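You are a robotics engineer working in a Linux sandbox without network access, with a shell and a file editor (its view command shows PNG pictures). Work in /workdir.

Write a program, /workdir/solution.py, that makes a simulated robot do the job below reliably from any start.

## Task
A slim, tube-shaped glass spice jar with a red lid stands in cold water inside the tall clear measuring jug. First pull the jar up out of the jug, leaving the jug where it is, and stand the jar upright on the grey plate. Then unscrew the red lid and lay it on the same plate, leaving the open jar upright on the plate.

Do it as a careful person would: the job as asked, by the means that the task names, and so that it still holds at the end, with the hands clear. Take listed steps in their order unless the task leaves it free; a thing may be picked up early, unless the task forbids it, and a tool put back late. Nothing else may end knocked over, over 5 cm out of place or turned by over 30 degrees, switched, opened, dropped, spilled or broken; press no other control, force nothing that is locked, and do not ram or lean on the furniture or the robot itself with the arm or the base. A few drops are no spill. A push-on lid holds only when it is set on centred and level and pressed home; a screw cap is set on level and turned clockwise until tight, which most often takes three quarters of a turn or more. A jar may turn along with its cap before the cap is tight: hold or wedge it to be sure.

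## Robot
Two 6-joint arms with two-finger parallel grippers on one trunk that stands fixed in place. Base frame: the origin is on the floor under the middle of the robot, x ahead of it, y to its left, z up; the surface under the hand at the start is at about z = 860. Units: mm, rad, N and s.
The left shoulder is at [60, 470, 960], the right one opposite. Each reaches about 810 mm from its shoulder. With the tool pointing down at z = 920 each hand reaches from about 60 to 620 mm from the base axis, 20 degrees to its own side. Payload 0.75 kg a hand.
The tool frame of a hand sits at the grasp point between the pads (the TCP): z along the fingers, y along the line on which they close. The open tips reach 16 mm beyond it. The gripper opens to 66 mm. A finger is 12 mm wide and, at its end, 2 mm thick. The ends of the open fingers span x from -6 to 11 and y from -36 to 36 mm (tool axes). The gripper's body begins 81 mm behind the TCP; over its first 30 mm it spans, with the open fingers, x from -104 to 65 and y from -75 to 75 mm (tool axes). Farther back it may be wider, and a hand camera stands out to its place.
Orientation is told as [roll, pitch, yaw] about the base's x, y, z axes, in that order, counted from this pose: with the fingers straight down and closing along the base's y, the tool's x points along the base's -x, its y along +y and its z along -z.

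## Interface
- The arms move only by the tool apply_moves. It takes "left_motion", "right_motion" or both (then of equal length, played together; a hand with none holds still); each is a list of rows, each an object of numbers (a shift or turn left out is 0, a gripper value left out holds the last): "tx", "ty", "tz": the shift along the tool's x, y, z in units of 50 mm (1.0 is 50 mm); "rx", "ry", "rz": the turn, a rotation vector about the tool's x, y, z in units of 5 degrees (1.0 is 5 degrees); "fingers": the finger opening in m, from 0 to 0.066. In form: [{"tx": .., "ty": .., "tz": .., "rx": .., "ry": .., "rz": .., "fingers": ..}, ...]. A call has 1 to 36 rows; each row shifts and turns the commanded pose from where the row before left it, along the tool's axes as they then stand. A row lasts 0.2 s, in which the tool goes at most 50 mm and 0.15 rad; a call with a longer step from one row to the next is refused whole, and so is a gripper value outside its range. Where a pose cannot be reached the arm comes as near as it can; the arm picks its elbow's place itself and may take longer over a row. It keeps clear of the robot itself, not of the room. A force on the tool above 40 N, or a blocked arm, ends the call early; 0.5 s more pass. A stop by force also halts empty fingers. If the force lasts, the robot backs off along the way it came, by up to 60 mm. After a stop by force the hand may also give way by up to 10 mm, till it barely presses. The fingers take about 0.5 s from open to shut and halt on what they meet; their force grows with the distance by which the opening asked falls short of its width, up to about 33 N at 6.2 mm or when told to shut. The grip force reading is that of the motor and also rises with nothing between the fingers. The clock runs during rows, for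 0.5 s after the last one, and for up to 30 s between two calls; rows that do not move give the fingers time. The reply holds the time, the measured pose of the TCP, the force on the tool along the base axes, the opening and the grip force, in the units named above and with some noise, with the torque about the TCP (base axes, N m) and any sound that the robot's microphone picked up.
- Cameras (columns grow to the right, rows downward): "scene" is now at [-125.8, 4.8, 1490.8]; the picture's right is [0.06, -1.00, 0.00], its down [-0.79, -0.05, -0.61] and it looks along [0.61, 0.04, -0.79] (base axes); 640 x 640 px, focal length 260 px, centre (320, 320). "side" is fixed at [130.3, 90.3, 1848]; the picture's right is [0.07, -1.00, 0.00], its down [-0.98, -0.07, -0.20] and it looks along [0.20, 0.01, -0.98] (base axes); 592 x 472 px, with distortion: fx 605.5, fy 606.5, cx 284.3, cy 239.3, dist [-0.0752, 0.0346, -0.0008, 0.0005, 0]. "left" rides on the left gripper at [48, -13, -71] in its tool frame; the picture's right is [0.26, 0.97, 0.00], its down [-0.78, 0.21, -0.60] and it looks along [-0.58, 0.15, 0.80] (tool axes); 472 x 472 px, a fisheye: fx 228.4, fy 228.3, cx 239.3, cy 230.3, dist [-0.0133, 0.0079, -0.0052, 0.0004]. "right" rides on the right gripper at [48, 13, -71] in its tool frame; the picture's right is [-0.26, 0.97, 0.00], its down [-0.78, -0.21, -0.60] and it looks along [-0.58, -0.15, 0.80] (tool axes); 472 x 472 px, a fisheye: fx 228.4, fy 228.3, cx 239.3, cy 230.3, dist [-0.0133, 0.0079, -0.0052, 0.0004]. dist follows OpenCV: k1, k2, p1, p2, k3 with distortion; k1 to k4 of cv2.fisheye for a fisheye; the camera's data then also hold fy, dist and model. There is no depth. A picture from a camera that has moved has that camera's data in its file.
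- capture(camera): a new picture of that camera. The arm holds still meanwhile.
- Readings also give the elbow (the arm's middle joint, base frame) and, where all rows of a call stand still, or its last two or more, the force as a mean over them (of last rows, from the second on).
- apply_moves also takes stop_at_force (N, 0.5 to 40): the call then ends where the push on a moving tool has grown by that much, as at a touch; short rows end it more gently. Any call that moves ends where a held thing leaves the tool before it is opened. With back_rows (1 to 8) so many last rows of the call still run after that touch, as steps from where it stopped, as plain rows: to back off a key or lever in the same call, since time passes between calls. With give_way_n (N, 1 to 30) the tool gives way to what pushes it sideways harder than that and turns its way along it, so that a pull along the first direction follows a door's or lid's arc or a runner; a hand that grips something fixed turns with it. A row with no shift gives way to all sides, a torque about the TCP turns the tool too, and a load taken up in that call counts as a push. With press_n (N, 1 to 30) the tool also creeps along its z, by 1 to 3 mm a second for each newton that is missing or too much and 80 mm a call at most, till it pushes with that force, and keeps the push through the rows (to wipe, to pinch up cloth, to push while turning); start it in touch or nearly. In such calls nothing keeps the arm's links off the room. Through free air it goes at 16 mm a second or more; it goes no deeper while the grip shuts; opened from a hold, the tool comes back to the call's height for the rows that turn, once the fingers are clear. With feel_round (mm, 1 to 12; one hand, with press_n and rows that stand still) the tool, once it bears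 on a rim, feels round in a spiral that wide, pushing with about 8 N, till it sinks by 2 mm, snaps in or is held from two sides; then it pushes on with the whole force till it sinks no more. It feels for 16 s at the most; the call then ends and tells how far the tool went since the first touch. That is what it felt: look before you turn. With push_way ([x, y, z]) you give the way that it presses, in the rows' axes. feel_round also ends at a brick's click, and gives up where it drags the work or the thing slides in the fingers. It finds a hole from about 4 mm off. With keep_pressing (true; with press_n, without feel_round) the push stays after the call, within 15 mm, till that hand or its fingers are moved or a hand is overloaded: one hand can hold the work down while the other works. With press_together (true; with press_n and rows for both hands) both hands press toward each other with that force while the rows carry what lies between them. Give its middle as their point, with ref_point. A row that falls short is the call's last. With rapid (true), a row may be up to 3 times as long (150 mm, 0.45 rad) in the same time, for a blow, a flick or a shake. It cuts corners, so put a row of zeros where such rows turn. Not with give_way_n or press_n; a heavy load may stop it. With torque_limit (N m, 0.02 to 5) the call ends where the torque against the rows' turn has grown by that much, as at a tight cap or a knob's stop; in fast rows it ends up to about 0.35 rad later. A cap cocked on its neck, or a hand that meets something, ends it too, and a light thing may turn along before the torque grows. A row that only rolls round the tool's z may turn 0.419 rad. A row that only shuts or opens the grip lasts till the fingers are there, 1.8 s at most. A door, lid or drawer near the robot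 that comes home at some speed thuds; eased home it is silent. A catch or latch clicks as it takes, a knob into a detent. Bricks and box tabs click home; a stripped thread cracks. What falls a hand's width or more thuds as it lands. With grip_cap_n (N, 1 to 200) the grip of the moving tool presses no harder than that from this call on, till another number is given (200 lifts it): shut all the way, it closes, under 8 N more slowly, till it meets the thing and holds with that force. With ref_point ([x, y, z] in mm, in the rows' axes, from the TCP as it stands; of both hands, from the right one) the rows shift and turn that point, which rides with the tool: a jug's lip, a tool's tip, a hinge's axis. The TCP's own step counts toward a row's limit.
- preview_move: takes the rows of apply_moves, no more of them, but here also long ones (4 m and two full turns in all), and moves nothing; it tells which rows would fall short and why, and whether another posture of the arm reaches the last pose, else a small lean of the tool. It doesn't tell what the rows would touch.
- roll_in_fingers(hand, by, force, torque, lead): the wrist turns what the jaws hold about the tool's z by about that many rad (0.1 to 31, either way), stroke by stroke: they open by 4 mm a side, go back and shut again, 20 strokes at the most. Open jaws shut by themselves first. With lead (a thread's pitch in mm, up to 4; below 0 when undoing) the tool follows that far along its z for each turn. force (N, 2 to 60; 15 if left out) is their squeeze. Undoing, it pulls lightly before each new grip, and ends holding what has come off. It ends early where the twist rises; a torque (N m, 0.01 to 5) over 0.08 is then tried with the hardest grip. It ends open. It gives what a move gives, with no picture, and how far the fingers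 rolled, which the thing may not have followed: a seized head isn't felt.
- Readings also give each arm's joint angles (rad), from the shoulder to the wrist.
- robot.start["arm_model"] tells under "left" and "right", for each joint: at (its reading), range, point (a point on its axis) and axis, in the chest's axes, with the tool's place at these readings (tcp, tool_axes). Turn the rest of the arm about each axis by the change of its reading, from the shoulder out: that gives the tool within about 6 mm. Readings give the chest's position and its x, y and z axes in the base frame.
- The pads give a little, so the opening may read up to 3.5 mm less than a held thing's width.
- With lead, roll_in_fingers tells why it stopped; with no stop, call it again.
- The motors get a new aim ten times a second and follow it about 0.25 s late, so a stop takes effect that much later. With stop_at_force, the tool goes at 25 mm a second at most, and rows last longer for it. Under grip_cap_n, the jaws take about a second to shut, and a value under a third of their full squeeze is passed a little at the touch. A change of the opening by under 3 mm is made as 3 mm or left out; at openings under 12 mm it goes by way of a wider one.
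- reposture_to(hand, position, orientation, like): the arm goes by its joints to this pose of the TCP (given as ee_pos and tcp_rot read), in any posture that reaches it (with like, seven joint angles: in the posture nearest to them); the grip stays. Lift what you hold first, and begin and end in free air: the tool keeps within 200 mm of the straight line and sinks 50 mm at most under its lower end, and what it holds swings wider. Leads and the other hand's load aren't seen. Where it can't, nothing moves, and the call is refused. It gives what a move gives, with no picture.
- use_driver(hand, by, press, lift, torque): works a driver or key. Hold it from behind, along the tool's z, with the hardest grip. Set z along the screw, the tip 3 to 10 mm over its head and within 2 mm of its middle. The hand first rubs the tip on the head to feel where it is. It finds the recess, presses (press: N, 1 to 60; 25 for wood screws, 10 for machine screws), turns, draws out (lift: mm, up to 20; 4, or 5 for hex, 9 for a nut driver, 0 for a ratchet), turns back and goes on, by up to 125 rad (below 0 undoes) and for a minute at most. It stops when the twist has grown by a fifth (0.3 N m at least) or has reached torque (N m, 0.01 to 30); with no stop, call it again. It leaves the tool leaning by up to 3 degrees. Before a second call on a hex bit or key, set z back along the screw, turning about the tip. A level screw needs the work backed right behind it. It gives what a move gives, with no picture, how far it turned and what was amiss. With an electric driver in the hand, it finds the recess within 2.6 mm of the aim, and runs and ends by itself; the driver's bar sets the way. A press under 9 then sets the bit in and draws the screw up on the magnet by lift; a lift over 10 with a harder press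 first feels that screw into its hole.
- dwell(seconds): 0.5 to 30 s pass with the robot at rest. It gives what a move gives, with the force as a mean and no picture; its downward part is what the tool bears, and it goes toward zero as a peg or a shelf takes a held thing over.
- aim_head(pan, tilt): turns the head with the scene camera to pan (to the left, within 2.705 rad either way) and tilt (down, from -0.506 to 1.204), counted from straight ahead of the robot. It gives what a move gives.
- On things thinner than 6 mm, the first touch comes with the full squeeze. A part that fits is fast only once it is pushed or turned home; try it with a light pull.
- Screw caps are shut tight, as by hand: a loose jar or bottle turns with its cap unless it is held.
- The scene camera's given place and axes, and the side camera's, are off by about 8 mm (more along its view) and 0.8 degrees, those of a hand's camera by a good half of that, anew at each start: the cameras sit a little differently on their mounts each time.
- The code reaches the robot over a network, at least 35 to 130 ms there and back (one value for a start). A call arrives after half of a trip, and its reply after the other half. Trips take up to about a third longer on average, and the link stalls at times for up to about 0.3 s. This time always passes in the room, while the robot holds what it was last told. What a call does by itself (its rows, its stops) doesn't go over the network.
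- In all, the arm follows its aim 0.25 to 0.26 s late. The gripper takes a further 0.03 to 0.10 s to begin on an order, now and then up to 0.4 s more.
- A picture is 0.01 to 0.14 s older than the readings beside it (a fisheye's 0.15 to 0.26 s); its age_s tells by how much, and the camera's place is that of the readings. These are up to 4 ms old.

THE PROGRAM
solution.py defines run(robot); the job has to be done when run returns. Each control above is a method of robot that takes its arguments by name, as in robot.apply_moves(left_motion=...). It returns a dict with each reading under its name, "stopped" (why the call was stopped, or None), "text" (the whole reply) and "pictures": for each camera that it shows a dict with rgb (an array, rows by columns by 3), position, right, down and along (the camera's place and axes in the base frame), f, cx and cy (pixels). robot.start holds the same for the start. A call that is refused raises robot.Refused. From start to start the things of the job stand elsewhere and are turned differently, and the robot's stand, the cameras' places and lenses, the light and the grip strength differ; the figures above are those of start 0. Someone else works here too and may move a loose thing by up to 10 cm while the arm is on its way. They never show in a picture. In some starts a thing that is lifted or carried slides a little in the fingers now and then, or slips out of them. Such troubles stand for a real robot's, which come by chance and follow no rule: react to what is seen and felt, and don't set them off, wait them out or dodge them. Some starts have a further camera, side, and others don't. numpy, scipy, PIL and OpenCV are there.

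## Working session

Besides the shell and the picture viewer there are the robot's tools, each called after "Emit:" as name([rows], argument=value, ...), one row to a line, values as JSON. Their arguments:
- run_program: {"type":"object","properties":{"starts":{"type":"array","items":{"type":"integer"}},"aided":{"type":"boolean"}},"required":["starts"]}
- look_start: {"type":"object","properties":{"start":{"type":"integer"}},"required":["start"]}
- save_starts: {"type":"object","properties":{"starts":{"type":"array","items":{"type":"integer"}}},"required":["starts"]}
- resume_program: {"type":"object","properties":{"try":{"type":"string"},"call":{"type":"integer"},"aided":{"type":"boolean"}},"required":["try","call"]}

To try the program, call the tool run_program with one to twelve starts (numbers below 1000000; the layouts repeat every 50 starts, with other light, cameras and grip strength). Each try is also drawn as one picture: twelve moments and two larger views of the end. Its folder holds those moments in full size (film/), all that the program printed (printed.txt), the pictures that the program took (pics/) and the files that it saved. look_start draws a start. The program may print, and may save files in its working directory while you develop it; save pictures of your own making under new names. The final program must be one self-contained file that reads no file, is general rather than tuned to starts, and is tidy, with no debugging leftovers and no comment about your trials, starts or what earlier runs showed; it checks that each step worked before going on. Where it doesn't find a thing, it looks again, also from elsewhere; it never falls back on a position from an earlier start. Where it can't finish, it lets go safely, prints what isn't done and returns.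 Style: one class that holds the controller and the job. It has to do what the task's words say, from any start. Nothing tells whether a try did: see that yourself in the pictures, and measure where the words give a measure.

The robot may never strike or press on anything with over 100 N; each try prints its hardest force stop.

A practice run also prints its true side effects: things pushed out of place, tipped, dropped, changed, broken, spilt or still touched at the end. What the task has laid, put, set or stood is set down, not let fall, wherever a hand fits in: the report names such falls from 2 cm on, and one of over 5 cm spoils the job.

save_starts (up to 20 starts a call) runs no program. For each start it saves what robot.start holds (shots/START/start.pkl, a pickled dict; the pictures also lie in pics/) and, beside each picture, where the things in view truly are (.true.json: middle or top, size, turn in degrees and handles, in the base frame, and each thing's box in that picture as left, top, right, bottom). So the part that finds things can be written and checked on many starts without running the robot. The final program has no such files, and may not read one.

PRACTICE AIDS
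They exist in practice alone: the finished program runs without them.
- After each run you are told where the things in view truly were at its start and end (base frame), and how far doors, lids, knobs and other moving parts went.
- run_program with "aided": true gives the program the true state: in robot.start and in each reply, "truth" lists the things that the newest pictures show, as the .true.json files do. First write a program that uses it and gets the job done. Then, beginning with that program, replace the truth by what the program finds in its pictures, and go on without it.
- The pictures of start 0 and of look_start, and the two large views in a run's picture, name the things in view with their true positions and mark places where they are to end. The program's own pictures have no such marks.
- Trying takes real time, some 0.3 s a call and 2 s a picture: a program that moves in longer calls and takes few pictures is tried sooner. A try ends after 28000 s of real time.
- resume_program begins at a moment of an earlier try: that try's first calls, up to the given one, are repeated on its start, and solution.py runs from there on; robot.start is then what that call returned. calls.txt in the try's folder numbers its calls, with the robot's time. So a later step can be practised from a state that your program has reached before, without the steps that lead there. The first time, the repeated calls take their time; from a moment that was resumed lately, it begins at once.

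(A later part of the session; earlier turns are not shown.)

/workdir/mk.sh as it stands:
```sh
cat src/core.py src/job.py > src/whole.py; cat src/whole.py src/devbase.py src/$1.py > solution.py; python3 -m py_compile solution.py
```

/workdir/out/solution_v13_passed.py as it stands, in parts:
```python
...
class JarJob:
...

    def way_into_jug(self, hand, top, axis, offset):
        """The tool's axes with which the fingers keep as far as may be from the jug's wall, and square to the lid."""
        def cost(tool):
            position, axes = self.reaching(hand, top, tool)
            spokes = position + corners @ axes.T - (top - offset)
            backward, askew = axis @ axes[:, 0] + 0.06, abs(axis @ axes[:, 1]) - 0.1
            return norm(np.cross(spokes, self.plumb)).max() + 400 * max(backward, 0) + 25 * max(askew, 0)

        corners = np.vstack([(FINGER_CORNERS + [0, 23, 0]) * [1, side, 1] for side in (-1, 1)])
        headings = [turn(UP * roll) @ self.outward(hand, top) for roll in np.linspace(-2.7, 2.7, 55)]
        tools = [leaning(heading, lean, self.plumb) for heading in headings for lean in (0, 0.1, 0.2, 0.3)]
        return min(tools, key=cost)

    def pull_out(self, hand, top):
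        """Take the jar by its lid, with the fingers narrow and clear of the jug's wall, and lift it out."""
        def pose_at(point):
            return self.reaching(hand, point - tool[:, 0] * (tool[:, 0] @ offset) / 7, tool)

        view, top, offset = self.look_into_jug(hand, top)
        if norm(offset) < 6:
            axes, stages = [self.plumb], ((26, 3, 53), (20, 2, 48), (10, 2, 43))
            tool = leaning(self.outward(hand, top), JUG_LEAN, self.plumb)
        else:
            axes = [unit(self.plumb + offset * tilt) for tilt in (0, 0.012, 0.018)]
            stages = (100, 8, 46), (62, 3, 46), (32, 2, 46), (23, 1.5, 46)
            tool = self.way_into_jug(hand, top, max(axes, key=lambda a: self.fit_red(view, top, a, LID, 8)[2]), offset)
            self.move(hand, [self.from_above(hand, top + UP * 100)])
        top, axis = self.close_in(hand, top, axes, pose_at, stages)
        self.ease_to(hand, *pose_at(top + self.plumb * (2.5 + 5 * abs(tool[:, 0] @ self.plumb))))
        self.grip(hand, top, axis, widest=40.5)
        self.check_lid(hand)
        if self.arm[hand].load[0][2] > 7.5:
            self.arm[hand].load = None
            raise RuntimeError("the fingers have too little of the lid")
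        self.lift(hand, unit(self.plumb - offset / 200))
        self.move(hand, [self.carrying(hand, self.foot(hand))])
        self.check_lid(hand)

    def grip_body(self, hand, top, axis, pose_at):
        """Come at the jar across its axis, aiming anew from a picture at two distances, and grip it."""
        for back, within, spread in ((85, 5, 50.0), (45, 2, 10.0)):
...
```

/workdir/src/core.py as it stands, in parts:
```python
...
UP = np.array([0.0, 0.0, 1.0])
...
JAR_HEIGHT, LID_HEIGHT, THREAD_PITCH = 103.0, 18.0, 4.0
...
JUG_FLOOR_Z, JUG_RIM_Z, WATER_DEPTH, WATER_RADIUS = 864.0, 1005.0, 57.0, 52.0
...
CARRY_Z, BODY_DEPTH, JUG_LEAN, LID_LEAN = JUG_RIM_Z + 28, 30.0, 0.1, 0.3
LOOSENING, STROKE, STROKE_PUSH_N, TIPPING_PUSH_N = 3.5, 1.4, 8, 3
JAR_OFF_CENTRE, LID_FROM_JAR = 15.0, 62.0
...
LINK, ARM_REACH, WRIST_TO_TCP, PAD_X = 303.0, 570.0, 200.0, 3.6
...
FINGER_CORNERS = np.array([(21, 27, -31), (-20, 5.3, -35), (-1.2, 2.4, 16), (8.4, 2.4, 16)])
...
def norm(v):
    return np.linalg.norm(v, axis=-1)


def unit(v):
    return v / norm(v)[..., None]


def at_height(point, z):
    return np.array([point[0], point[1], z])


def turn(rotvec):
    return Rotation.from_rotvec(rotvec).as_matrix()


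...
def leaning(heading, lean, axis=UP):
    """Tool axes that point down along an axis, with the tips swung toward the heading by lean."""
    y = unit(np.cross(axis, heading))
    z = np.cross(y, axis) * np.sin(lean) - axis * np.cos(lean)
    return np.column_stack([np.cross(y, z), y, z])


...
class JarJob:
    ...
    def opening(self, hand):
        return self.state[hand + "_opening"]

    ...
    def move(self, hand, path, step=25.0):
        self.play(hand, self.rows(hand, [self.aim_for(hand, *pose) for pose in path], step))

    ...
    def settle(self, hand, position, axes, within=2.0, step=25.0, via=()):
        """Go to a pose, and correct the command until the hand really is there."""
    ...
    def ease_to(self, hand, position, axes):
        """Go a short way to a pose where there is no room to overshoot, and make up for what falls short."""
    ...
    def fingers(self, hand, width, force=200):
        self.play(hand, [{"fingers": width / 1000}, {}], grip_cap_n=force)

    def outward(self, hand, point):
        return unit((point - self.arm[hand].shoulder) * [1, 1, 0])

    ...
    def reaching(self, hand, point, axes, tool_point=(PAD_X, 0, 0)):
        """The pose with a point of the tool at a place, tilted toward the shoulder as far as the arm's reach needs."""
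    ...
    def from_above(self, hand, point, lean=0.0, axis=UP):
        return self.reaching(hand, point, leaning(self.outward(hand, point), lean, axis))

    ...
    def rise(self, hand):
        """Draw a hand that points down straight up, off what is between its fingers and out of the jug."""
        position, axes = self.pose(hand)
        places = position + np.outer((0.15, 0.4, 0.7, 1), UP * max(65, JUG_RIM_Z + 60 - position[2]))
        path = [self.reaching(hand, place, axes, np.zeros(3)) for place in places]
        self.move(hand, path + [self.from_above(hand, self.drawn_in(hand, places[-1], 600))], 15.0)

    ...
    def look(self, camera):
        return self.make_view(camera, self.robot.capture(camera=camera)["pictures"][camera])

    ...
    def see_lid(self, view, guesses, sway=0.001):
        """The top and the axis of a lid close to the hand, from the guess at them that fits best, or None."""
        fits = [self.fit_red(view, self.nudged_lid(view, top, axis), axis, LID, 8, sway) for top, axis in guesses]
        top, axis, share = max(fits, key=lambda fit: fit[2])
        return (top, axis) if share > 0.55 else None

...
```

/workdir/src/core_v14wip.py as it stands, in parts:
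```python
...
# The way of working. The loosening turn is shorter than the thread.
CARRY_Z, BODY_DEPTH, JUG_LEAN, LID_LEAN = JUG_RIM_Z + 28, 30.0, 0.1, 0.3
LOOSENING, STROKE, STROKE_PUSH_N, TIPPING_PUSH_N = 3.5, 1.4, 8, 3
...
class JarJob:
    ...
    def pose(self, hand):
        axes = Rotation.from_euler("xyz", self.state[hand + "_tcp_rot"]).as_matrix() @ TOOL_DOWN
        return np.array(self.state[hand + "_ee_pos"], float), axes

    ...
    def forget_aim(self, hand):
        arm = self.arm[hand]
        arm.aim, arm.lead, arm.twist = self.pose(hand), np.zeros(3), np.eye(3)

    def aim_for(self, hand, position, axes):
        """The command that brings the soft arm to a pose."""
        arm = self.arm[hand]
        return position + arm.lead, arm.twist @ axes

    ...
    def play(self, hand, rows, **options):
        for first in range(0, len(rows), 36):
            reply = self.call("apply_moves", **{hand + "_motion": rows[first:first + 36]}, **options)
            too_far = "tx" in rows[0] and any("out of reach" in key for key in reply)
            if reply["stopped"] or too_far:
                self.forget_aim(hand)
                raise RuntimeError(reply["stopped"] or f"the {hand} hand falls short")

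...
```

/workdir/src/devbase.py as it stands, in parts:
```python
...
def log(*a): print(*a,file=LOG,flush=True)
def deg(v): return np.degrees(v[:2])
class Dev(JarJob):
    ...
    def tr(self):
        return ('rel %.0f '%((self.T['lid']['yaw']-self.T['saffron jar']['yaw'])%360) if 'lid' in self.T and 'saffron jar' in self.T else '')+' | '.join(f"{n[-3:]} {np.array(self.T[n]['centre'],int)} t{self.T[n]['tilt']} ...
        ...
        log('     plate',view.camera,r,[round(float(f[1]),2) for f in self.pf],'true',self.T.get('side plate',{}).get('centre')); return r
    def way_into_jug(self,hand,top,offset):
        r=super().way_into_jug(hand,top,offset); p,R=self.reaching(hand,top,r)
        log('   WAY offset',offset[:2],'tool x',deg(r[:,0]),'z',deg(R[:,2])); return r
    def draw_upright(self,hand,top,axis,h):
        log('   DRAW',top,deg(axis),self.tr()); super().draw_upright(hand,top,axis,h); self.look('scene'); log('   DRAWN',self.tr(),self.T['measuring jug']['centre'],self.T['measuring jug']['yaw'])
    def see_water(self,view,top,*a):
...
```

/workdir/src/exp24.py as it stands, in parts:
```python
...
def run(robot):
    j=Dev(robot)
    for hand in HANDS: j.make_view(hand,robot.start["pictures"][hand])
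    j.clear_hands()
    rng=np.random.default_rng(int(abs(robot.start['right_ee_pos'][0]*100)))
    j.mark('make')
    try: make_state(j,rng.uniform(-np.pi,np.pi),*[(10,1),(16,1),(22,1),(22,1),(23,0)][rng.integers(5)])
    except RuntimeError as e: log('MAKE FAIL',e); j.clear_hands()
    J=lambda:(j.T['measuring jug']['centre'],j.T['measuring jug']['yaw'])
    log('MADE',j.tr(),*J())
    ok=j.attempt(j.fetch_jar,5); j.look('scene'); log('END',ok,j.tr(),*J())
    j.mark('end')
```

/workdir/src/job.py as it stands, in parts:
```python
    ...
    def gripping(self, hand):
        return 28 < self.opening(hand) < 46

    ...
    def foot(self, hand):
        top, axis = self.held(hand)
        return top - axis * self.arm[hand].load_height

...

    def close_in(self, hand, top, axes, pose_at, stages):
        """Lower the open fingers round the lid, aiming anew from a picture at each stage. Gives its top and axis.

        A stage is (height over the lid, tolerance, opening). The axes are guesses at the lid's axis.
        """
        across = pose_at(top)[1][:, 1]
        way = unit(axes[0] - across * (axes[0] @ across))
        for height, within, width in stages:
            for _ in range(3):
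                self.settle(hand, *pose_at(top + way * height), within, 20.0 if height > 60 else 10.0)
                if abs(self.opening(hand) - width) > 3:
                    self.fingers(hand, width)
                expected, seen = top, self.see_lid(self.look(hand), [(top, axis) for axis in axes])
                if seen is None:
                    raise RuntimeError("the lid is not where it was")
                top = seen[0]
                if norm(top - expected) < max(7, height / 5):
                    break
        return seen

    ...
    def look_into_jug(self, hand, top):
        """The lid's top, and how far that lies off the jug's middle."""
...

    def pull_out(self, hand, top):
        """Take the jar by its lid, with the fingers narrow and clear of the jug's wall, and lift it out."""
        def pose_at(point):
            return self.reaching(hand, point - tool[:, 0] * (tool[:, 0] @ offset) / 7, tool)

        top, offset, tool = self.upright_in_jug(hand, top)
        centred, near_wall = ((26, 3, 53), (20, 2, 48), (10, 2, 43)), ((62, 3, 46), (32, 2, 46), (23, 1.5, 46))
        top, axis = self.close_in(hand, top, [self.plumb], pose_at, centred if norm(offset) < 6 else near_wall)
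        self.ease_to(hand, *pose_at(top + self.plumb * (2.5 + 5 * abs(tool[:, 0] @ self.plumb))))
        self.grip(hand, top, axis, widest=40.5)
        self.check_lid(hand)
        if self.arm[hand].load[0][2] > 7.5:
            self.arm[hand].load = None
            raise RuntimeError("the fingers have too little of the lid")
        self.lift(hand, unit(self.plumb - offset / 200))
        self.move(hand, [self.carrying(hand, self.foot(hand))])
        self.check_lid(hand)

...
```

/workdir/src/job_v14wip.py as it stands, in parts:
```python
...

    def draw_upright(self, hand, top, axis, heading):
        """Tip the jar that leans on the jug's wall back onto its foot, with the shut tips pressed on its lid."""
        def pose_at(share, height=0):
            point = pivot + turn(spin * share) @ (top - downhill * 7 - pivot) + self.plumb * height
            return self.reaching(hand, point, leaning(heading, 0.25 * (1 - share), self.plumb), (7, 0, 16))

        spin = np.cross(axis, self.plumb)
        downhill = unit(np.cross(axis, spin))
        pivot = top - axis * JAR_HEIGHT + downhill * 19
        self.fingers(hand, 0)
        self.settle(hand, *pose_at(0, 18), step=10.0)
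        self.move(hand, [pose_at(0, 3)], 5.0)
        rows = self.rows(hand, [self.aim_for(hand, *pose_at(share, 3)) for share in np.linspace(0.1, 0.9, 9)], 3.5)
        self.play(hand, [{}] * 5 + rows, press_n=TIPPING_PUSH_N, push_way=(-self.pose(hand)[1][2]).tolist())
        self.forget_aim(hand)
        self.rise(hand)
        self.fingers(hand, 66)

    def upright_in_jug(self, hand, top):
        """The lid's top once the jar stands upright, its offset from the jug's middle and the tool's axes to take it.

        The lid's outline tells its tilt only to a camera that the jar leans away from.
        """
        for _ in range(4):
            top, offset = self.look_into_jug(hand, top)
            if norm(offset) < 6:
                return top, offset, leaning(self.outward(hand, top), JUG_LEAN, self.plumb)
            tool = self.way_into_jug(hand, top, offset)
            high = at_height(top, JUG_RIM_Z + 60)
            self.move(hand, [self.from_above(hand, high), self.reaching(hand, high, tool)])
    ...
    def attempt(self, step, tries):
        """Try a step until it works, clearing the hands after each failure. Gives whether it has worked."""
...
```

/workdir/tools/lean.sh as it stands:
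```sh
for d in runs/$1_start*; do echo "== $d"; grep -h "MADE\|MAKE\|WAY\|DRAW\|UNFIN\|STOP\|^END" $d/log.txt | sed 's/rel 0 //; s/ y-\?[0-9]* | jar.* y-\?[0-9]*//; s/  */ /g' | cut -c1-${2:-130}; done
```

```bash
cd /workdir && python3 - <<'EOF'
import re
s=open('src/job.py').read()
a=s.index('    def way_into_jug(')
b=s.index('    def pull_out(')
new='''    def way_into_jug(self, hand, top, axis, offset):
        """The tool's axes with which the fingers keep as far as may be from the jug's wall, and square to the lid."""
        def cost(tool):
            position, axes = self.reaching(hand, top, tool)
            spokes = position + corners @ axes.T - (top - offset)
            backward, askew = axis @ axes[:, 0] + 0.06, abs(axis @ axes[:, 1]) - 0.1
            return norm(np.cross(spokes, self.plumb)).max() + 400 * max(backward, 0) + 25 * max(askew, 0)

        corners = np.vstack([(FINGER_CORNERS + [0, 23, 0]) * [1, side, 1] for side in (-1, 1)])
        headings = [turn(UP * roll) @ self.outward(hand, top) for roll in np.linspace(-2.8, 2.8, 57)]
        tools = [leaning(heading, lean, self.plumb) for heading in headings for lean in (0, 0.1, 0.2, 0.3)]
        return min(tools, key=cost)

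    def tip_upright(self, hand, top, axis, offset):
        """Pinch the leaning jar's lid so lightly that it swivels between the pads, and draw it over the jar's foot."""
        def pose_at(point, axes):
            return self.reaching(hand, point, axes, (PAD_X, 0, 16))

        tool = self.way_into_jug(hand, top - axis * 6, axis, offset * 0.8)
        top, axis = self.close_in(hand, top, [axis], lambda point: pose_at(point - axis * 16, tool), IN_JUG, self.plumb)
        tips = top - axis * 16 - self.plumb * 2
        self.ease_to(hand, *pose_at(tips, tool))
        self.fingers(hand, 0, SWIVEL_GRIP_N)
        self.dbg('pinched', hand)
        if self.gripping(hand):
            middle, square = self.jug + self.plumb * (JAR_HEIGHT - 8), leaning(np.cross(tool[:, 1], UP), 0, self.plumb)
            self.move(hand, [pose_at(middle + unit(offset) * 18, tool)], 4.0)
            self.dbg('raised', hand)
            self.move(hand, [pose_at(middle - unit(offset) * 18, square)], 4.0)
            self.dbg('drawn', hand)
            self.move(hand, [pose_at(middle - unit(offset) * 12 - self.plumb * 6, square)], 4.0)
            self.dbg('lowered', hand)
        self.fingers(hand, 46)
        self.rise(hand)
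        self.fingers(hand, 66)

    def upright_in_jug(self, hand, top):
        """The lid's top once the jar stands upright, its offset from the jug's middle and the tool's axes to take it.

        The lid's outline tells its tilt only to a camera that the jar leans away from.
        """
        for _ in range(3):
            top, offset = self.look_into_jug(hand, top)
            if norm(offset) < 6:
                return top, offset, leaning(self.outward(hand, top), JUG_LEAN, self.plumb)
            tool = self.way_into_jug(hand, top, self.plumb, offset)
            high = at_height(top, JUG_RIM_Z + 60)
            self.move(hand, [self.from_above(hand, high), self.reaching(hand, high, tool)])
            self.settle(hand, *self.reaching(hand, high - UP * 30, tool), within=4)
            guesses = [(top, unit(self.plumb + unit(offset) * slope)) for slope in (0, 0.45, 0.9)]
            seen = self.see_lid(self.look(hand), guesses, sway=0.2)
            if seen is None:
                raise RuntimeError("the lid is not where it was")
            if norm(offset) < 22 or (seen[1] - self.plumb) @ unit(offset) < 0.2:
                return seen[0], offset, tool
            self.tip_upright(hand, *seen, offset)
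            top = self.jug + self.plumb * JAR_HEIGHT
        raise RuntimeError("the jar keeps leaning on the jug's wall")

'''
s=s[:a]+new+s[b:]
s=s.replace('''        centred, near_wall = ((26, 3, 53), (20, 2, 48), (10, 2, 43)), ((62, 3, 46), (32, 2, 46), (23, 1.5, 46))
        top, axis = self.close_in(hand, top, [self.plumb], pose_at, centred if norm(offset) < 6 else near_wall)
''','''        stages = ((26, 3, 53), (20, 2, 48), (10, 2, 43)) if norm(offset) < 6 else IN_JUG
        top, axis = self.close_in(hand, top, [self.plumb], pose_at, stages)
''')
s=s.replace('''    def close_in(self, hand, top, axes, pose_at, stages):''','''    def close_in(self, hand, top, axes, pose_at, stages, way=None):''')
s=s.replace('''        way = unit(axes[0] - across * (axes[0] @ across))
''','''        way = axes[0] if way is None else way
        way = unit(way - across * (way @ across))
''')
open('src/job.py','w').write(s)
c=open('src/core.py').read()
c=c.replace('LOOSENING, STROKE, STROKE_PUSH_N, TIPPING_PUSH_N = 3.5, 1.4, 8, 3','LOOSENING, STROKE, STROKE_PUSH_N, SWIVEL_GRIP_N = 3.5, 1.4, 8, 3\nIN_JUG = (62, 3, 46), (32, 2, 46), (23, 1.5, 46)')
open('src/core.py','w').write(c)
d=open('src/devbase.py').read()
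d=d.replace('''    def way_into_jug(self,hand,top,offset):
        r=super().way_into_jug(hand,top,offset);''','''    def way_into_jug(self,hand,top,axis,offset):
        r=super().way_into_jug(hand,top,axis,offset);''')
d=d.replace('''    def draw_upright(self,hand,top,axis,h):
        log('   DRAW',top,deg(axis),self.tr()); super().draw_upright(hand,top,axis,h);''','''    def dbg(self,tag,hand):
        self.look(hand); log('   DRAW',tag,self.tr(),'op',self.opening(hand),self.state[hand+'_gripper_force'],self.T['measuring jug']['centre'])
    def tip_upright(self,hand,top,axis,h):
        log('   DRAW',top,deg(axis),self.tr()); super().tip_upright(hand,top,axis,h);''')
open('src/devbase.py','w').write(d)
EOF
sh mk.sh exp24; ls runs | tail -15; sh tools/lean.sh 082 150 | grep "==\|MADE\|MAKE"
```

```text
080_start5040
081_start5011
081_start5027
081_start5032
081_start5033
081_start5038
081_start5040
082_start5111
082_start5123
082_start5127
082_start5132
082_start5133
082_start5138
082_start5140
082_start5182
== runs/082_start5111
MAKE angle -81 23 0
MADE lid [459 86 958] t0 [460.0, 78.0, 932.0] -9.0
== runs/082_start5123
MAKE angle 79 23 0
MADE lid [407 49 959] t3 [434.0, 62.0, 932.0] 8.0
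== runs/082_start5127
MAKE angle -79 22 1
MADE lid [425 69 956] t26 [457.0, 93.0, 932.0] -5.0
== runs/082_start5132
MAKE angle -23 22 1
MADE lid [450 92 952] t33 [455.0, 121.0, 932.0] -4.0
== runs/082_start5133
MAKE angle -14 16 1
MADE lid [455 129 954] t29 [454.0, 155.0, 932.0] -1.0
== runs/082_start5138
MAKE angle 92 16 1
MADE lid [459 139 955] t28 [453.0, 115.0, 932.0] 0.0
== runs/082_start5140
MAKE angle 67 16 1
MADE lid [510 219 955] t27 [501.0, 199.0, 932.0] 0.0
== runs/082_start5182
MAKE angle -105 16 1
MADE lid [416 101 954] t30 [456.0, 119.0, 932.0] 0.0
```

Emit:
run_program(starts=[5127,5132,5133,5138,5140,5182], aided=true)

```text
start 5127: the program ran to its end; ended at 160 s after 102 calls; force stops 0; side effects: saffron jar/cap is still touched; picture: runs/083_start5127/film.png
truly, at the start (base frame, mm): saffron jar middle [440.0, 84.0, 914.0], turned -90.0 degrees; side plate middle [421.0, -270.0, 870.0], turned 74.0 degrees; lid middle [440.0, 84.0, 958.0], turned -90.0 degrees; measuring jug middle [455.0, 84.0, 932.0], turned 0.0 degrees; utensil drawer middle [513.0, 110.0, 742.0], slid to 0.0 (shut 0.0, open 340.0); dish of chopped pistachios middle [650.0, 250.0, 875.0], turned -90.0 degrees; pestle middle [630.0, 384.0, 879.0], turned -82.0 degrees
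truly, at the end (base frame, mm): saffron jar middle [425.0, 88.0, 1066.0], turned -46.0 degrees; side plate middle [421.0, -270.0, 870.0], turned 74.0 degrees; lid middle [419.0, 95.0, 1109.0], turned -46.0 degrees; measuring jug middle [451.0, 85.0, 932.0], turned -8.0 degrees; dish of chopped pistachios middle [650.0, 250.0, 875.0], turned -90.0 degrees; pinch bowl middle [713.0, 39.0, 881.0], turned -90.0 degrees; utensil drawer middle [513.0, 110.0, 742.0], slid to 0.0 (shut 0.0, open 340.0); pestle middle [630.0, 384.0, 879.0], turned -82.0 degrees; fluted ramekin middle [787.0, 70.0, 879.0], turned -90.0 degrees
truly, parts that move: utensil drawer slides from 0 (shut) to 340 (open) mm: 0 at the start, 0 to 0 on the way, 0 at the end
Trouble in fetch_jar: stopped in row 8 (left hand): the held thing left the tool; the commanded pose is now the measured one

start 5132: the program ran to its end; ended at 462 s after 293 calls; force stops 0; side effects: saffron jar tipped; measuring jug was pushed out of place; measuring jug is still touched; measuring jug was to be left alone; picture: runs/083_start5132/film.png
truly, at the start (base frame, mm): saffron jar middle [440.0, 118.0, 914.0], turned -90.0 degrees; side plate middle [416.0, -208.0, 870.0], turned 124.0 degrees; lid middle [440.0, 118.0, 958.0], turned -90.0 degrees; measuring jug middle [455.0, 118.0, 932.0], turned 0.0 degrees; utensil drawer middle [513.0, 110.0, 742.0], slid to 0.0 (shut 0.0, open 340.0); dish of chopped pistachios middle [650.0, 250.0, 875.0], turned -90.0 degrees; pestle middle [630.0, 418.0, 879.0], turned -82.0 degrees
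truly, at the end (base frame, mm): saffron jar middle [254.0, 352.0, 1105.0], turned -68.0 degrees; side plate middle [416.0, -208.0, 870.0], turned 124.0 degrees; measuring jug middle [260.0, 369.0, 1126.0], turned 77.0 degrees; lid middle [283.0, 339.0, 1136.0], turned -68.0 degrees
truly, parts that move: utensil drawer slides from 0 (shut) to 340 (open) mm: 0 at the start, 0 to 0 on the way, 0 at the end
Trouble in fetch_jar: the jar keeps leaning on the jug's wall
Trouble in fetch_jar: the jar is not found
Trouble in fetch_jar: the jar is not found
Trouble in fetch_jar: the jar is not found
Trouble in fetch_jar: the jar is not found

start 5133: the program ran to its end; ended at 510 s after 314 calls; force stops 1, the hardest at 40 N; side effects: saffron jar tipped; measuring jug was pushed out of place; measuring jug was to be left alone; picture: runs/083_start5133/film.png
truly, at the start (base frame, mm): saffron jar middle [440.0, 153.0, 914.0], turned -90.0 degrees; side plate middle [399.0, -61.0, 870.0], turned 133.0 degrees; lid middle [440.0, 153.0, 958.0], turned -90.0 degrees; measuring jug middle [455.0, 153.0, 932.0], turned 0.0 degrees; dish of chopped pistachios middle [650.0, 300.0, 875.0], turned -90.0 degrees; utensil drawer middle [513.0, 160.0, 742.0], slid to 0.0 (shut 0.0, open 340.0); pestle middle [630.0, 453.0, 879.0], turned -82.0 degrees; pinch bowl middle [713.0, 89.0, 881.0], turned -90.0 degrees
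truly, at the end (base frame, mm): saffron jar middle [520.0, 152.0, 911.0], turned -44.0 degrees; side plate middle [399.0, -61.0, 870.0], turned 133.0 degrees; measuring jug middle [530.0, 163.0, 932.0], turned 52.0 degrees; lid middle [549.0, 137.0, 942.0], turned -44.0 degrees; pestle middle [630.0, 453.0, 879.0], turned -82.0 degrees
truly, parts that move: utensil drawer slides from 0 (shut) to 340 (open) mm: 0 at the start, 0 to 0 on the way, 0 at the end
Trouble in fetch_jar: the jar is not seen in the jug
Trouble in fetch_jar: stopped in row 9 (left hand): the force on the tool passed its limit at 40 N (the readings are from after the stop); the commanded pose is now the measured one
Trouble in fetch_jar: the lid is not where it was
Trouble in fetch_jar: the lid is not where it was
Trouble in fetch_jar: the lid is not where it was

start 5138: the program ran to its end; ended at 561 s after 341 calls; force stops 1, the hardest at 40 N; side effects: saffron jar tipped; measuring jug was pushed out of place; saffron jar is still touched; saffron jar/cap is still touched; measuring jug is still touched; measuring jug was to be left alone; picture: runs/083_start5138/film.png
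truly, at the start (base frame, mm): saffron jar middle [440.0, 116.0, 914.0], turned -90.0 degrees; side plate middle [426.0, -213.0, 870.0], turned -103.0 degrees; lid middle [440.0, 116.0, 958.0], turned -90.0 degrees; measuring jug middle [455.0, 116.0, 932.0], turned 0.0 degrees; dish of chopped pistachios middle [650.0, 250.0, 875.0], turned -90.0 degrees; pestle middle [630.0, 416.0, 879.0], turned -82.0 degrees; utensil drawer middle [513.0, 110.0, 742.0], slid to 0.0 (shut 0.0, open 340.0)
truly, at the end (base frame, mm): saffron jar middle [240.0, 376.0, 1081.0], turned 121.0 degrees; side plate middle [426.0, -213.0, 870.0], turned -103.0 degrees; lid middle [268.0, 351.0, 1105.0], turned 121.0 degrees; measuring jug middle [243.0, 360.0, 1098.0], turned -109.0 degrees; pestle middle [630.0, 416.0, 879.0], turned -82.0 degrees
truly, parts that move: utensil drawer slides from 0 (shut) to 340 (open) mm: 0 at the start, 0 to 0 on the way, 0 at the end
Trouble in fetch_jar: the jar keeps leaning on the jug's wall
Trouble in fetch_jar: the lid is not where it was
Trouble in fetch_jar: the lid is not where it was
Trouble in fetch_jar: stopped in row 9 (left hand): the force on the tool passed its limit at 40 N (the readings are from after the stop); the commanded pose is now the measured one
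Trouble in fetch_jar: the jar is not found

start 5140: the program ran to its end; ended at 495 s after 303 calls; force stops 1, the hardest at 40 N; side effects: measuring jug tipped; saffron jar tipped; spilled 86 ml or g; measuring jug was pushed out of place; measuring jug is still touched; measuring jug was dropped, not set down; picture: runs/083_start5140/film.png
truly, at the start (base frame, mm): saffron jar middle [490.0, 201.0, 914.0], turned -90.0 degrees; side plate middle [473.0, -148.0, 870.0], turned -3.0 degrees; lid middle [490.0, 201.0, 958.0], turned -90.0 degrees; measuring jug middle [505.0, 201.0, 932.0], turned 0.0 degrees
truly, at the end (base frame, mm): saffron jar middle [256.0, 327.0, 821.0], turned 67.0 degrees; side plate middle [473.0, -148.0, 870.0], turned -3.0 degrees; measuring jug middle [256.0, 317.0, 857.0], turned -85.0 degrees; lid middle [216.0, 327.0, 839.0], turned 67.0 degrees
truly, parts that move: utensil drawer slides from 0 (shut) to 340 (open) mm: 0 at the start, 0 to 0 on the way, 0 at the end
Trouble in fetch_jar: stopped in row 5 (left hand): the held thing left the tool; the commanded pose is now the measured one
Trouble in fetch_jar: the lid is not where it was
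Trouble in fetch_jar: the jar keeps leaning on the jug's wall
Trouble in fetch_jar: stopped in row 9 (left hand): the force on the tool passed its limit at 40 N (the readings are from after the stop); the commanded pose is now the measured one
Trouble in fetch_jar: the jar is not found

start 5182: the program ran to its end; ended at 94 s after 61 calls; force stops 0; side effects: saffron jar/cap is still touched; picture: runs/083_start5182/film.png
truly, at the start (base frame, mm): saffron jar middle [440.0, 118.0, 914.0], turned -90.0 degrees; side plate middle [416.0, -208.0, 870.0], turned 125.0 degrees; lid middle [440.0, 118.0, 958.0], turned -90.0 degrees; measuring jug middle [455.0, 118.0, 932.0], turned 0.0 degrees; utensil drawer middle [513.0, 110.0, 742.0], slid to 0.0 (shut 0.0, open 340.0); dish of chopped pistachios middle [650.0, 250.0, 875.0], turned -90.0 degrees; pestle middle [630.0, 418.0, 879.0], turned -82.0 degrees
truly, at the end (base frame, mm): saffron jar middle [436.0, 128.0, 1075.0], turned -170.0 degrees; side plate middle [416.0, -208.0, 870.0], turned 125.0 degrees; lid middle [435.0, 131.0, 1119.0], turned -170.0 degrees; measuring jug middle [455.0, 119.0, 932.0], turned 0.0 degrees; dish of chopped pistachios middle [650.0, 250.0, 875.0], turned -90.0 degrees; pinch bowl middle [713.0, 39.0, 881.0], turned -90.0 degrees; utensil drawer middle [513.0, 110.0, 742.0], slid to 0.0 (shut 0.0, open 340.0); pestle middle [630.0, 418.0, 879.0], turned -82.0 degrees; ramekin of semolina middle [770.0, 260.0, 883.0], turned -90.0 degrees; fluted ramekin middle [787.0, 70.0, 879.0], turned -90.0 degrees
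truly, parts that move: utensil drawer slides from 0 (shut) to 340 (open) mm: 0 at the start, 0 to 0 on the way, 0 at the end
```

```bash
cd /workdir && cp out/solution_v13_passed.py solution.py; for d in runs/083_start*; do echo "== $d"; grep -h "MADE\|WAY\|DRAW\|UNFIN\|STOP\|^END" $d/log.txt | sed 's/rel 0 //; s/ y-\?[0-9]* | jar \[[0-9 ]*\] t[0-9]* y-\?[0-9]*//; s/  */ /g' | cut -c1-130 | head -24; done
```

```text
== runs/083_start5127
MADE lid [442 63 958] t0 [453.0, 86.0, 932.0] -8.0
 WAY offset [ 4.5 -25.5] tool x [-8.1 54.1] z [ 2.5 -16.7]
 STOP 67 stopped in row 8 (left hand): the held thing left the tool; the commanded pose is now the measured one
UNFINISHED fetch_jar RuntimeError('stopped in row 8 (left hand): the held thing left the tool; the commanded pose is now the measu
 WAY offset [ 1.5 -18. ] tool x [ 2.7 57.2] z [ 5.1 -5.4]
END True lid [ 419 95 1109] t12 [451.0, 85.0, 932.0] -8.0
== runs/083_start5132
MADE lid [447 96 952] t32 [456.0, 126.0, 932.0] 0.0
 WAY offset [ 1.5 -34.5] tool x [-0.8 55.5] z [ 0.2 -14. ]
 DRAW [449.3 96.9 956.3] [ 12.1 -29.5] lid [447 96 952] t32
 WAY offset [ 1.2 -27.6] tool x [-6. 55.2] z [ 1.9 -13.9]
 DRAW pinched lid [446 94 950] t36 op 38.6 3.6 [457.0, 124.0, 932.0]
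 DRAW raised lid [446 100 942] t46 op 38.6 3.5 [457.0, 130.0, 932.0]
 DRAW drawn lid [444 134 957] t23 op 38.4 2.7 [457.0, 140.0, 932.0]
 DRAW lowered lid [444 129 956] t26 op 39.1 4.5 [457.0, 140.0, 932.0]
 DRAWN lid [443 109 942] t46 [458.0, 139.0, 932.0] -5.0
 WAY offset [-10.5 -33. ] tool x [14.7 53.5] z [ -4.6 -13.4]
 DRAW [443.9 108.1 943.1] [ 5.4 -42.3] lid [443 109 942] t46
 WAY offset [ -8.4 -26.4] tool x [15.1 53.4] z [ -4.7 -13.4]
 DRAW pinched lid [447 99 943] t47 op 42.6 2.2 [465.0, 129.0, 933.0]
 DRAW raised lid [444 106 943] t45 op 41.6 4.2 [465.0, 135.0, 933.0]
 DRAW drawn lid [447 134 949] t37 op 41.7 4.5 [469.0, 153.0, 932.0]
 DRAW lowered lid [447 134 949] t37 op 41.9 4.7 [469.0, 153.0, 932.0]
 DRAWN lid [448 122 942] t47 [469.0, 151.0, 932.0] -9.0
 WAY offset [-19.5 -33. ] tool x [28.5 47.6] z [ -8.8 -11.6]
 DRAW [446. 122. 942.] [ -7.1 -41.9] lid [448 122 942] t47
 WAY offset [-15.6 -26.4] tool x [24.1 50. ] z [ -7.5 -12.3]
 DRAW pinched lid [456 93 943] t49 op 42.8 3.2 [478.0, 124.0, 935.0]
 DRAW raised lid [449 112 943] t45 op 41.2 3.8 [475.0, 141.0, 933.0]
 DRAW drawn lid [458 136 943] t45 op 40.9 3.2 [488.0, 161.0, 932.0]
 DRAW lowered lid [459 136 942] t46 op 41.4 5.6 [488.0, 162.0, 932.0]
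== runs/083_start5133
MADE lid [455 128 954] t29 [455.0, 155.0, 932.0] 0.0
 WAY offset [ 16.5 -28.5] tool x [-28.4 45.8] z [ 8.8 -17.3]
 DRAW [454.7 119.1 961.5] [ 16.1 -20.7] lid [455 128 954] t29
 WAY offset [ 13.2 -22.8] tool x [-28.4 45.8] z [ 8.8 -17.3]
 DRAW pinched lid [456 123 952] t32 op 38.7 3.8 [456.0, 150.0, 932.0]
 DRAW raised lid [451 125 946] t42 op 38.4 2.9 [454.0, 152.0, 934.0]
 DRAW drawn lid [433 160 958] t20 op 38.1 2.2 [446.0, 162.0, 932.0]
 DRAW lowered lid [438 156 957] t24 op 38.4 2.2 [446.0, 162.0, 932.0]
 DRAWN lid [447 134 942] t47 [447.0, 162.0, 932.0] 0.0
 WAY offset [ 4.5 -30. ] tool x [-7.9 53.2] z [ 2.4 -19.6]
 DRAW [447.7 121.4 947.1] [ 19.4 -35.4] lid [447 134 942] t47
 WAY offset [ 3.6 -24. ] tool x [-7.9 54.9] z [ 1.6 -14.2]
 DRAW pinched lid [495 101 943] t58 op 47.4 4.0 [485.0, 130.0, 938.0]
 DRAWN lid [488 92 942] t46 [483.0, 121.0, 932.0] 16.0
UNFINISHED fetch_jar RuntimeError('the jar is not seen in the jug') look_into_jug < upright_in_jug < pull_out < fetch_jar < f
 WAY offset [ 15. -25.5] tool x [-29.9 44.9] z [ 9.2 -17.1]
 DRAW [495.4 107.6 944. ] [ 32. -24.9] lid [492 119 941] t47
 WAY offset [ 12. -20.4] tool x [-30.6 46.4] z [ 6.2 -12.5]
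 STOP 139 stopped in row 9 (left hand): the force on the tool passed its limit at 40 N (the readings are from after the stop); the
UNFINISHED fetch_jar RuntimeError('stopped in row 9 (left hand): the force on the tool passed its limit at 40 N (the readings are 
 WAY offset [ 13.5 -24. ] tool x [-25.1 47.7] z [ 7.8 -17.9]
 DRAW [495.5 107.8 947. ] [ 32. -24.9] lid [492 118 941] t47
 WAY offset [ 10.8 -19.2] tool x [-30.7 46.4] z [ 6.2 -12.5]
UNFINISHED fetch_jar RuntimeError('the lid is not where it was') close_in < tip_upright < tip_upright < upright_in_jug < pull_out 
== runs/083_start5138
MADE lid [457 141 943] t46 [454.0, 115.0, 932.0] 0.0
 WAY offset [22.5 22.5] tool x [-37. -38.9] z [14.6 13.6]
 DRAW [464. 139.8 946.5] [18.8 33.7] lid [457 141 943] t46
 WAY offset [18. 18.] tool x [-36.9 -39.1] z [14.6 13.7]
 DRAW pinched lid [462 144 942] t46 op 39.4 1.9 [457.0, 118.0, 932.0]
 DRAW raised lid [462 143 942] t46 op 39.4 2.2 [457.0, 118.0, 933.0]
 DRAW drawn lid [449 130 951] t34 op 40.3 5.7 [452.0, 112.0, 932.0]
 DRAW lowered lid [449 130 951] t35 op 40.3 3.0 [452.0, 112.0, 932.0]
 DRAWN lid [462 141 942] t46 [455.0, 117.0, 932.0] -8.0
 WAY offset [13.5 31.5] tool x [-18.5 -50.7] z [ 9.7 16.6]
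 DRAW [470.1 140.3 946.6] [25. 29.4] lid [463 142 942] t46
 WAY offset [10.8 25.2] tool x [-23.1 -48.7] z [10.3 16.6]
 DRAW pinched lid [485 148 943] t47 op 42.7 2.1 [480.0, 119.0, 933.0]
 DRAW raised lid [482 145 942] t46 op 42.7 2.3 [479.0, 116.0, 933.0]
 DRAW drawn lid [475 126 943] t50 op 41.5 3.1 [473.0, 97.0, 935.0]
 DRAW lowered lid [475 125 943] t49 op 41.3 2.6 [473.0, 97.0, 935.0]
 DRAWN lid [476 126 941] t47 [473.0, 97.0, 932.0] -10.0
 WAY offset [ 9. 37.5] tool x [ -2.8 -54.1] z [12.8 10.9]
 DRAW [483.1 125.1 946.3] [22.5 32.4] lid [477 126 941] t47
 WAY offset [ 7.2 30. ] tool x [-23.4 -48.5] z [13.7 13.8]
 DRAW pinched lid [478 134 941] t47 op 42.0 3.0 [474.0, 105.0, 932.0]
 DRAW raised lid [491 124 943] t45 op 43.2 3.8 [483.0, 100.0, 933.0]
 DRAW drawn lid [492 94 945] t61 op 43.4 3.7 [482.0, 68.0, 942.0]
 DRAW lowered lid [493 94 945] t62 op 43.2 3.7 [483.0, 68.0, 942.0]
== runs/083_start5140
MADE lid [507 218 956] t26 [495.0, 203.0, 932.0] 8.0
 WAY offset [22.5 18. ] tool x [-42.2 -34.8] z [14.6 9.2]
 DRAW [512.6 214.7 962.9] [16.5 16.9] lid [507 218 956] t26
 WAY offset [18. 14.4] tool x [-43.3 -35.7] z [10.3 5.7]
 DRAW pinched lid [515 223 956] t31 op 40.2 3.2 [503.0, 206.0, 935.0]
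 DRAW raised lid [509 220 956] t32 op 40.0 3.1 [500.0, 204.0, 934.0]
 STOP 74 stopped in row 5 (left hand): the held thing left the tool; the commanded pose is now the measured one
UNFINISHED fetch_jar RuntimeError('stopped in row 5 (left hand): the held thing left the tool; the commanded pose is now the measu
 WAY offset [21. 30.] tool x [-30.1 -45.9] z [10.9 12.6]
 DRAW [519.6 214.3 944.7] [33. 23.8] lid [511 217 941] t47
 WAY offset [16.8 24. ] tool x [-34.2 -42.8] z [12.2 11.7]
UNFINISHED fetch_jar RuntimeError('the lid is not where it was') close_in < tip_upright < tip_upright < upright_in_jug < pull_out 
 WAY offset [13.5 33. ] tool x [-22.5 -50.1] z [ 8.5 13.9]
 DRAW [541.8 237.3 946.2] [26.7 32. ] lid [534 239 942] t47
 WAY offset [10.8 26.4] tool x [-22.3 -50.2] z [ 8.5 14. ]
 DRAW pinched lid [543 240 943] t48 op 40.5 3.7 [537.0, 221.0, 934.0]
 DRAW raised lid [542 238 943] t47 op 40.5 2.9 [536.0, 219.0, 934.0]
 DRAW drawn lid [538 220 947] t39 op 39.7 2.7 [536.0, 207.0, 932.0]
 DRAW lowered lid [539 219 948] t39 op 39.7 3.2 [536.0, 207.0, 932.0]
 DRAWN lid [542 231 941] t47 [537.0, 212.0, 932.0] 29.0
 WAY offset [10.5 39. ] tool x [-12.1 -53.7] z [ 7.8 13.8]
 DRAW [549.1 229.8 944.9] [21.2 35.7] lid [542 231 941] t47
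 WAY offset [ 8.4 31.2] tool x [-22.7 -50.1] z [ 8.6 13.9]
 DRAW pinched lid [546 235 941] t47 op 38.9 2.9 [542.0, 215.0, 932.0]
== runs/083_start5182
 STOP 26 stopped in row 2 (left hand): the held thing left the tool; the commanded pose is now the measured one
MADE lid [459 135 958] t0 [455.0, 118.0, 932.0] 0.0
 WAY offset [18. 16.5] tool x [-42.6 -36. ] z [ 8.6 10.4]
END True lid [ 435 131 1119] t5 [455.0, 119.0, 932.0] 0.0
```

```bash
cd /workdir && cp src/job.py src/job_pinch_failed.py && cp src/core_v14wip.py src/core.py && cp src/job_v14wip.py src/job.py && python3 - <<'EOF'
s=open('src/job.py').read()
a=s.index('    def draw_upright(')
b=s.index('    def upright_in_jug(')
new='''    def draw_upright(self, hand, top, axis, heading):
        """Tip the jar that leans on the jug's wall back onto its foot, with the shut tips pressed on its lid.

        A push lower down on the lid, or on a jar that leans too far, would drive the foot away and drag the jug.
        """
        def pose_at(share, height=0):
            point = top + uphill * 15 + turn(spin * share) @ lever - lever + self.plumb * height
            return self.reaching(hand, point, leaning(heading, 0.25 * (1 - share), self.plumb), (7, 0, 16))

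        spin = np.cross(axis, self.plumb)
        if norm(spin) > np.sin(STEEPEST_LEAN):
            raise RuntimeError("the jar leans too far to be taken without moving the jug")
        uphill = unit(np.cross(spin, axis))
        lever = axis * JAR_HEIGHT + uphill * 34
        self.fingers(hand, 0)
        self.settle(hand, *pose_at(0, 18), step=10.0)
        top, _ = self.see_lid(self.look(hand), [(top, axis)]) or (top, axis)
        self.ease_to(hand, *pose_at(0, 4))
        for shares in ([0] * 4, (0.07, 0.15, 0.25), np.linspace(0.35, 0.85, 6)):
            rows = self.rows(hand, [self.aim_for(hand, *pose_at(share, 4)) for share in shares], 3.5)
            self.play(hand, rows, press_n=TIPPING_PUSH_N, push_way=(-self.pose(hand)[1][2]).tolist(), keep_pressing=True)
            self.dbg(self.pose(hand)[0] - pose_at(shares[-1])[0], hand)
            if (self.pose(hand)[0] - pose_at(shares[-1])[0]) @ self.plumb < -9:
                break
        self.forget_aim(hand)
        self.rise(hand)
        self.fingers(hand, 66)

'''
s=s[:a]+new+s[b:]
open('src/job.py','w').write(s)
c=open('src/core.py').read()
c=c.replace('CARRY_Z, BODY_DEPTH, JUG_LEAN, LID_LEAN = JUG_RIM_Z + 28, 30.0, 0.1, 0.3','CARRY_Z, BODY_DEPTH, JUG_LEAN, LID_LEAN, STEEPEST_LEAN = JUG_RIM_Z + 28, 30.0, 0.1, 0.3, 0.64')
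open('src/core.py','w').write(c)
d=open('src/devbase.py').read()
d=d.replace('''    def way_into_jug(self,hand,top,axis,offset):
        r=super().way_into_jug(hand,top,axis,offset);''','''    def way_into_jug(self,hand,top,offset):
        r=super().way_into_jug(hand,top,offset);''')
d=d.replace('''    def tip_upright(self,hand,top,axis,h):
        log('   DRAW',top,deg(axis),self.tr()); super().tip_upright(hand,top,axis,h);''','''    def draw_upright(self,hand,top,axis,h):
        log('   DRAW',top,'tilt %.0f'%np.degrees(np.arccos(axis@self.plumb)),self.tr()); super().draw_upright(hand,top,axis,h);''')
open('src/devbase.py','w').write(d)
e=open('src/exp24.py').read()
e=e.replace("[(10,1),(16,1),(22,1),(22,1),(23,0)]","[(13,1),(16,1),(22,1),(22,1),(19,1)]").replace("j.attempt(j.fetch_jar,5)","j.attempt(j.fetch_jar,2)")
open('src/exp25.py','w').write(e)
EOF
sh mk.sh exp25
```

```text
(no output)
```

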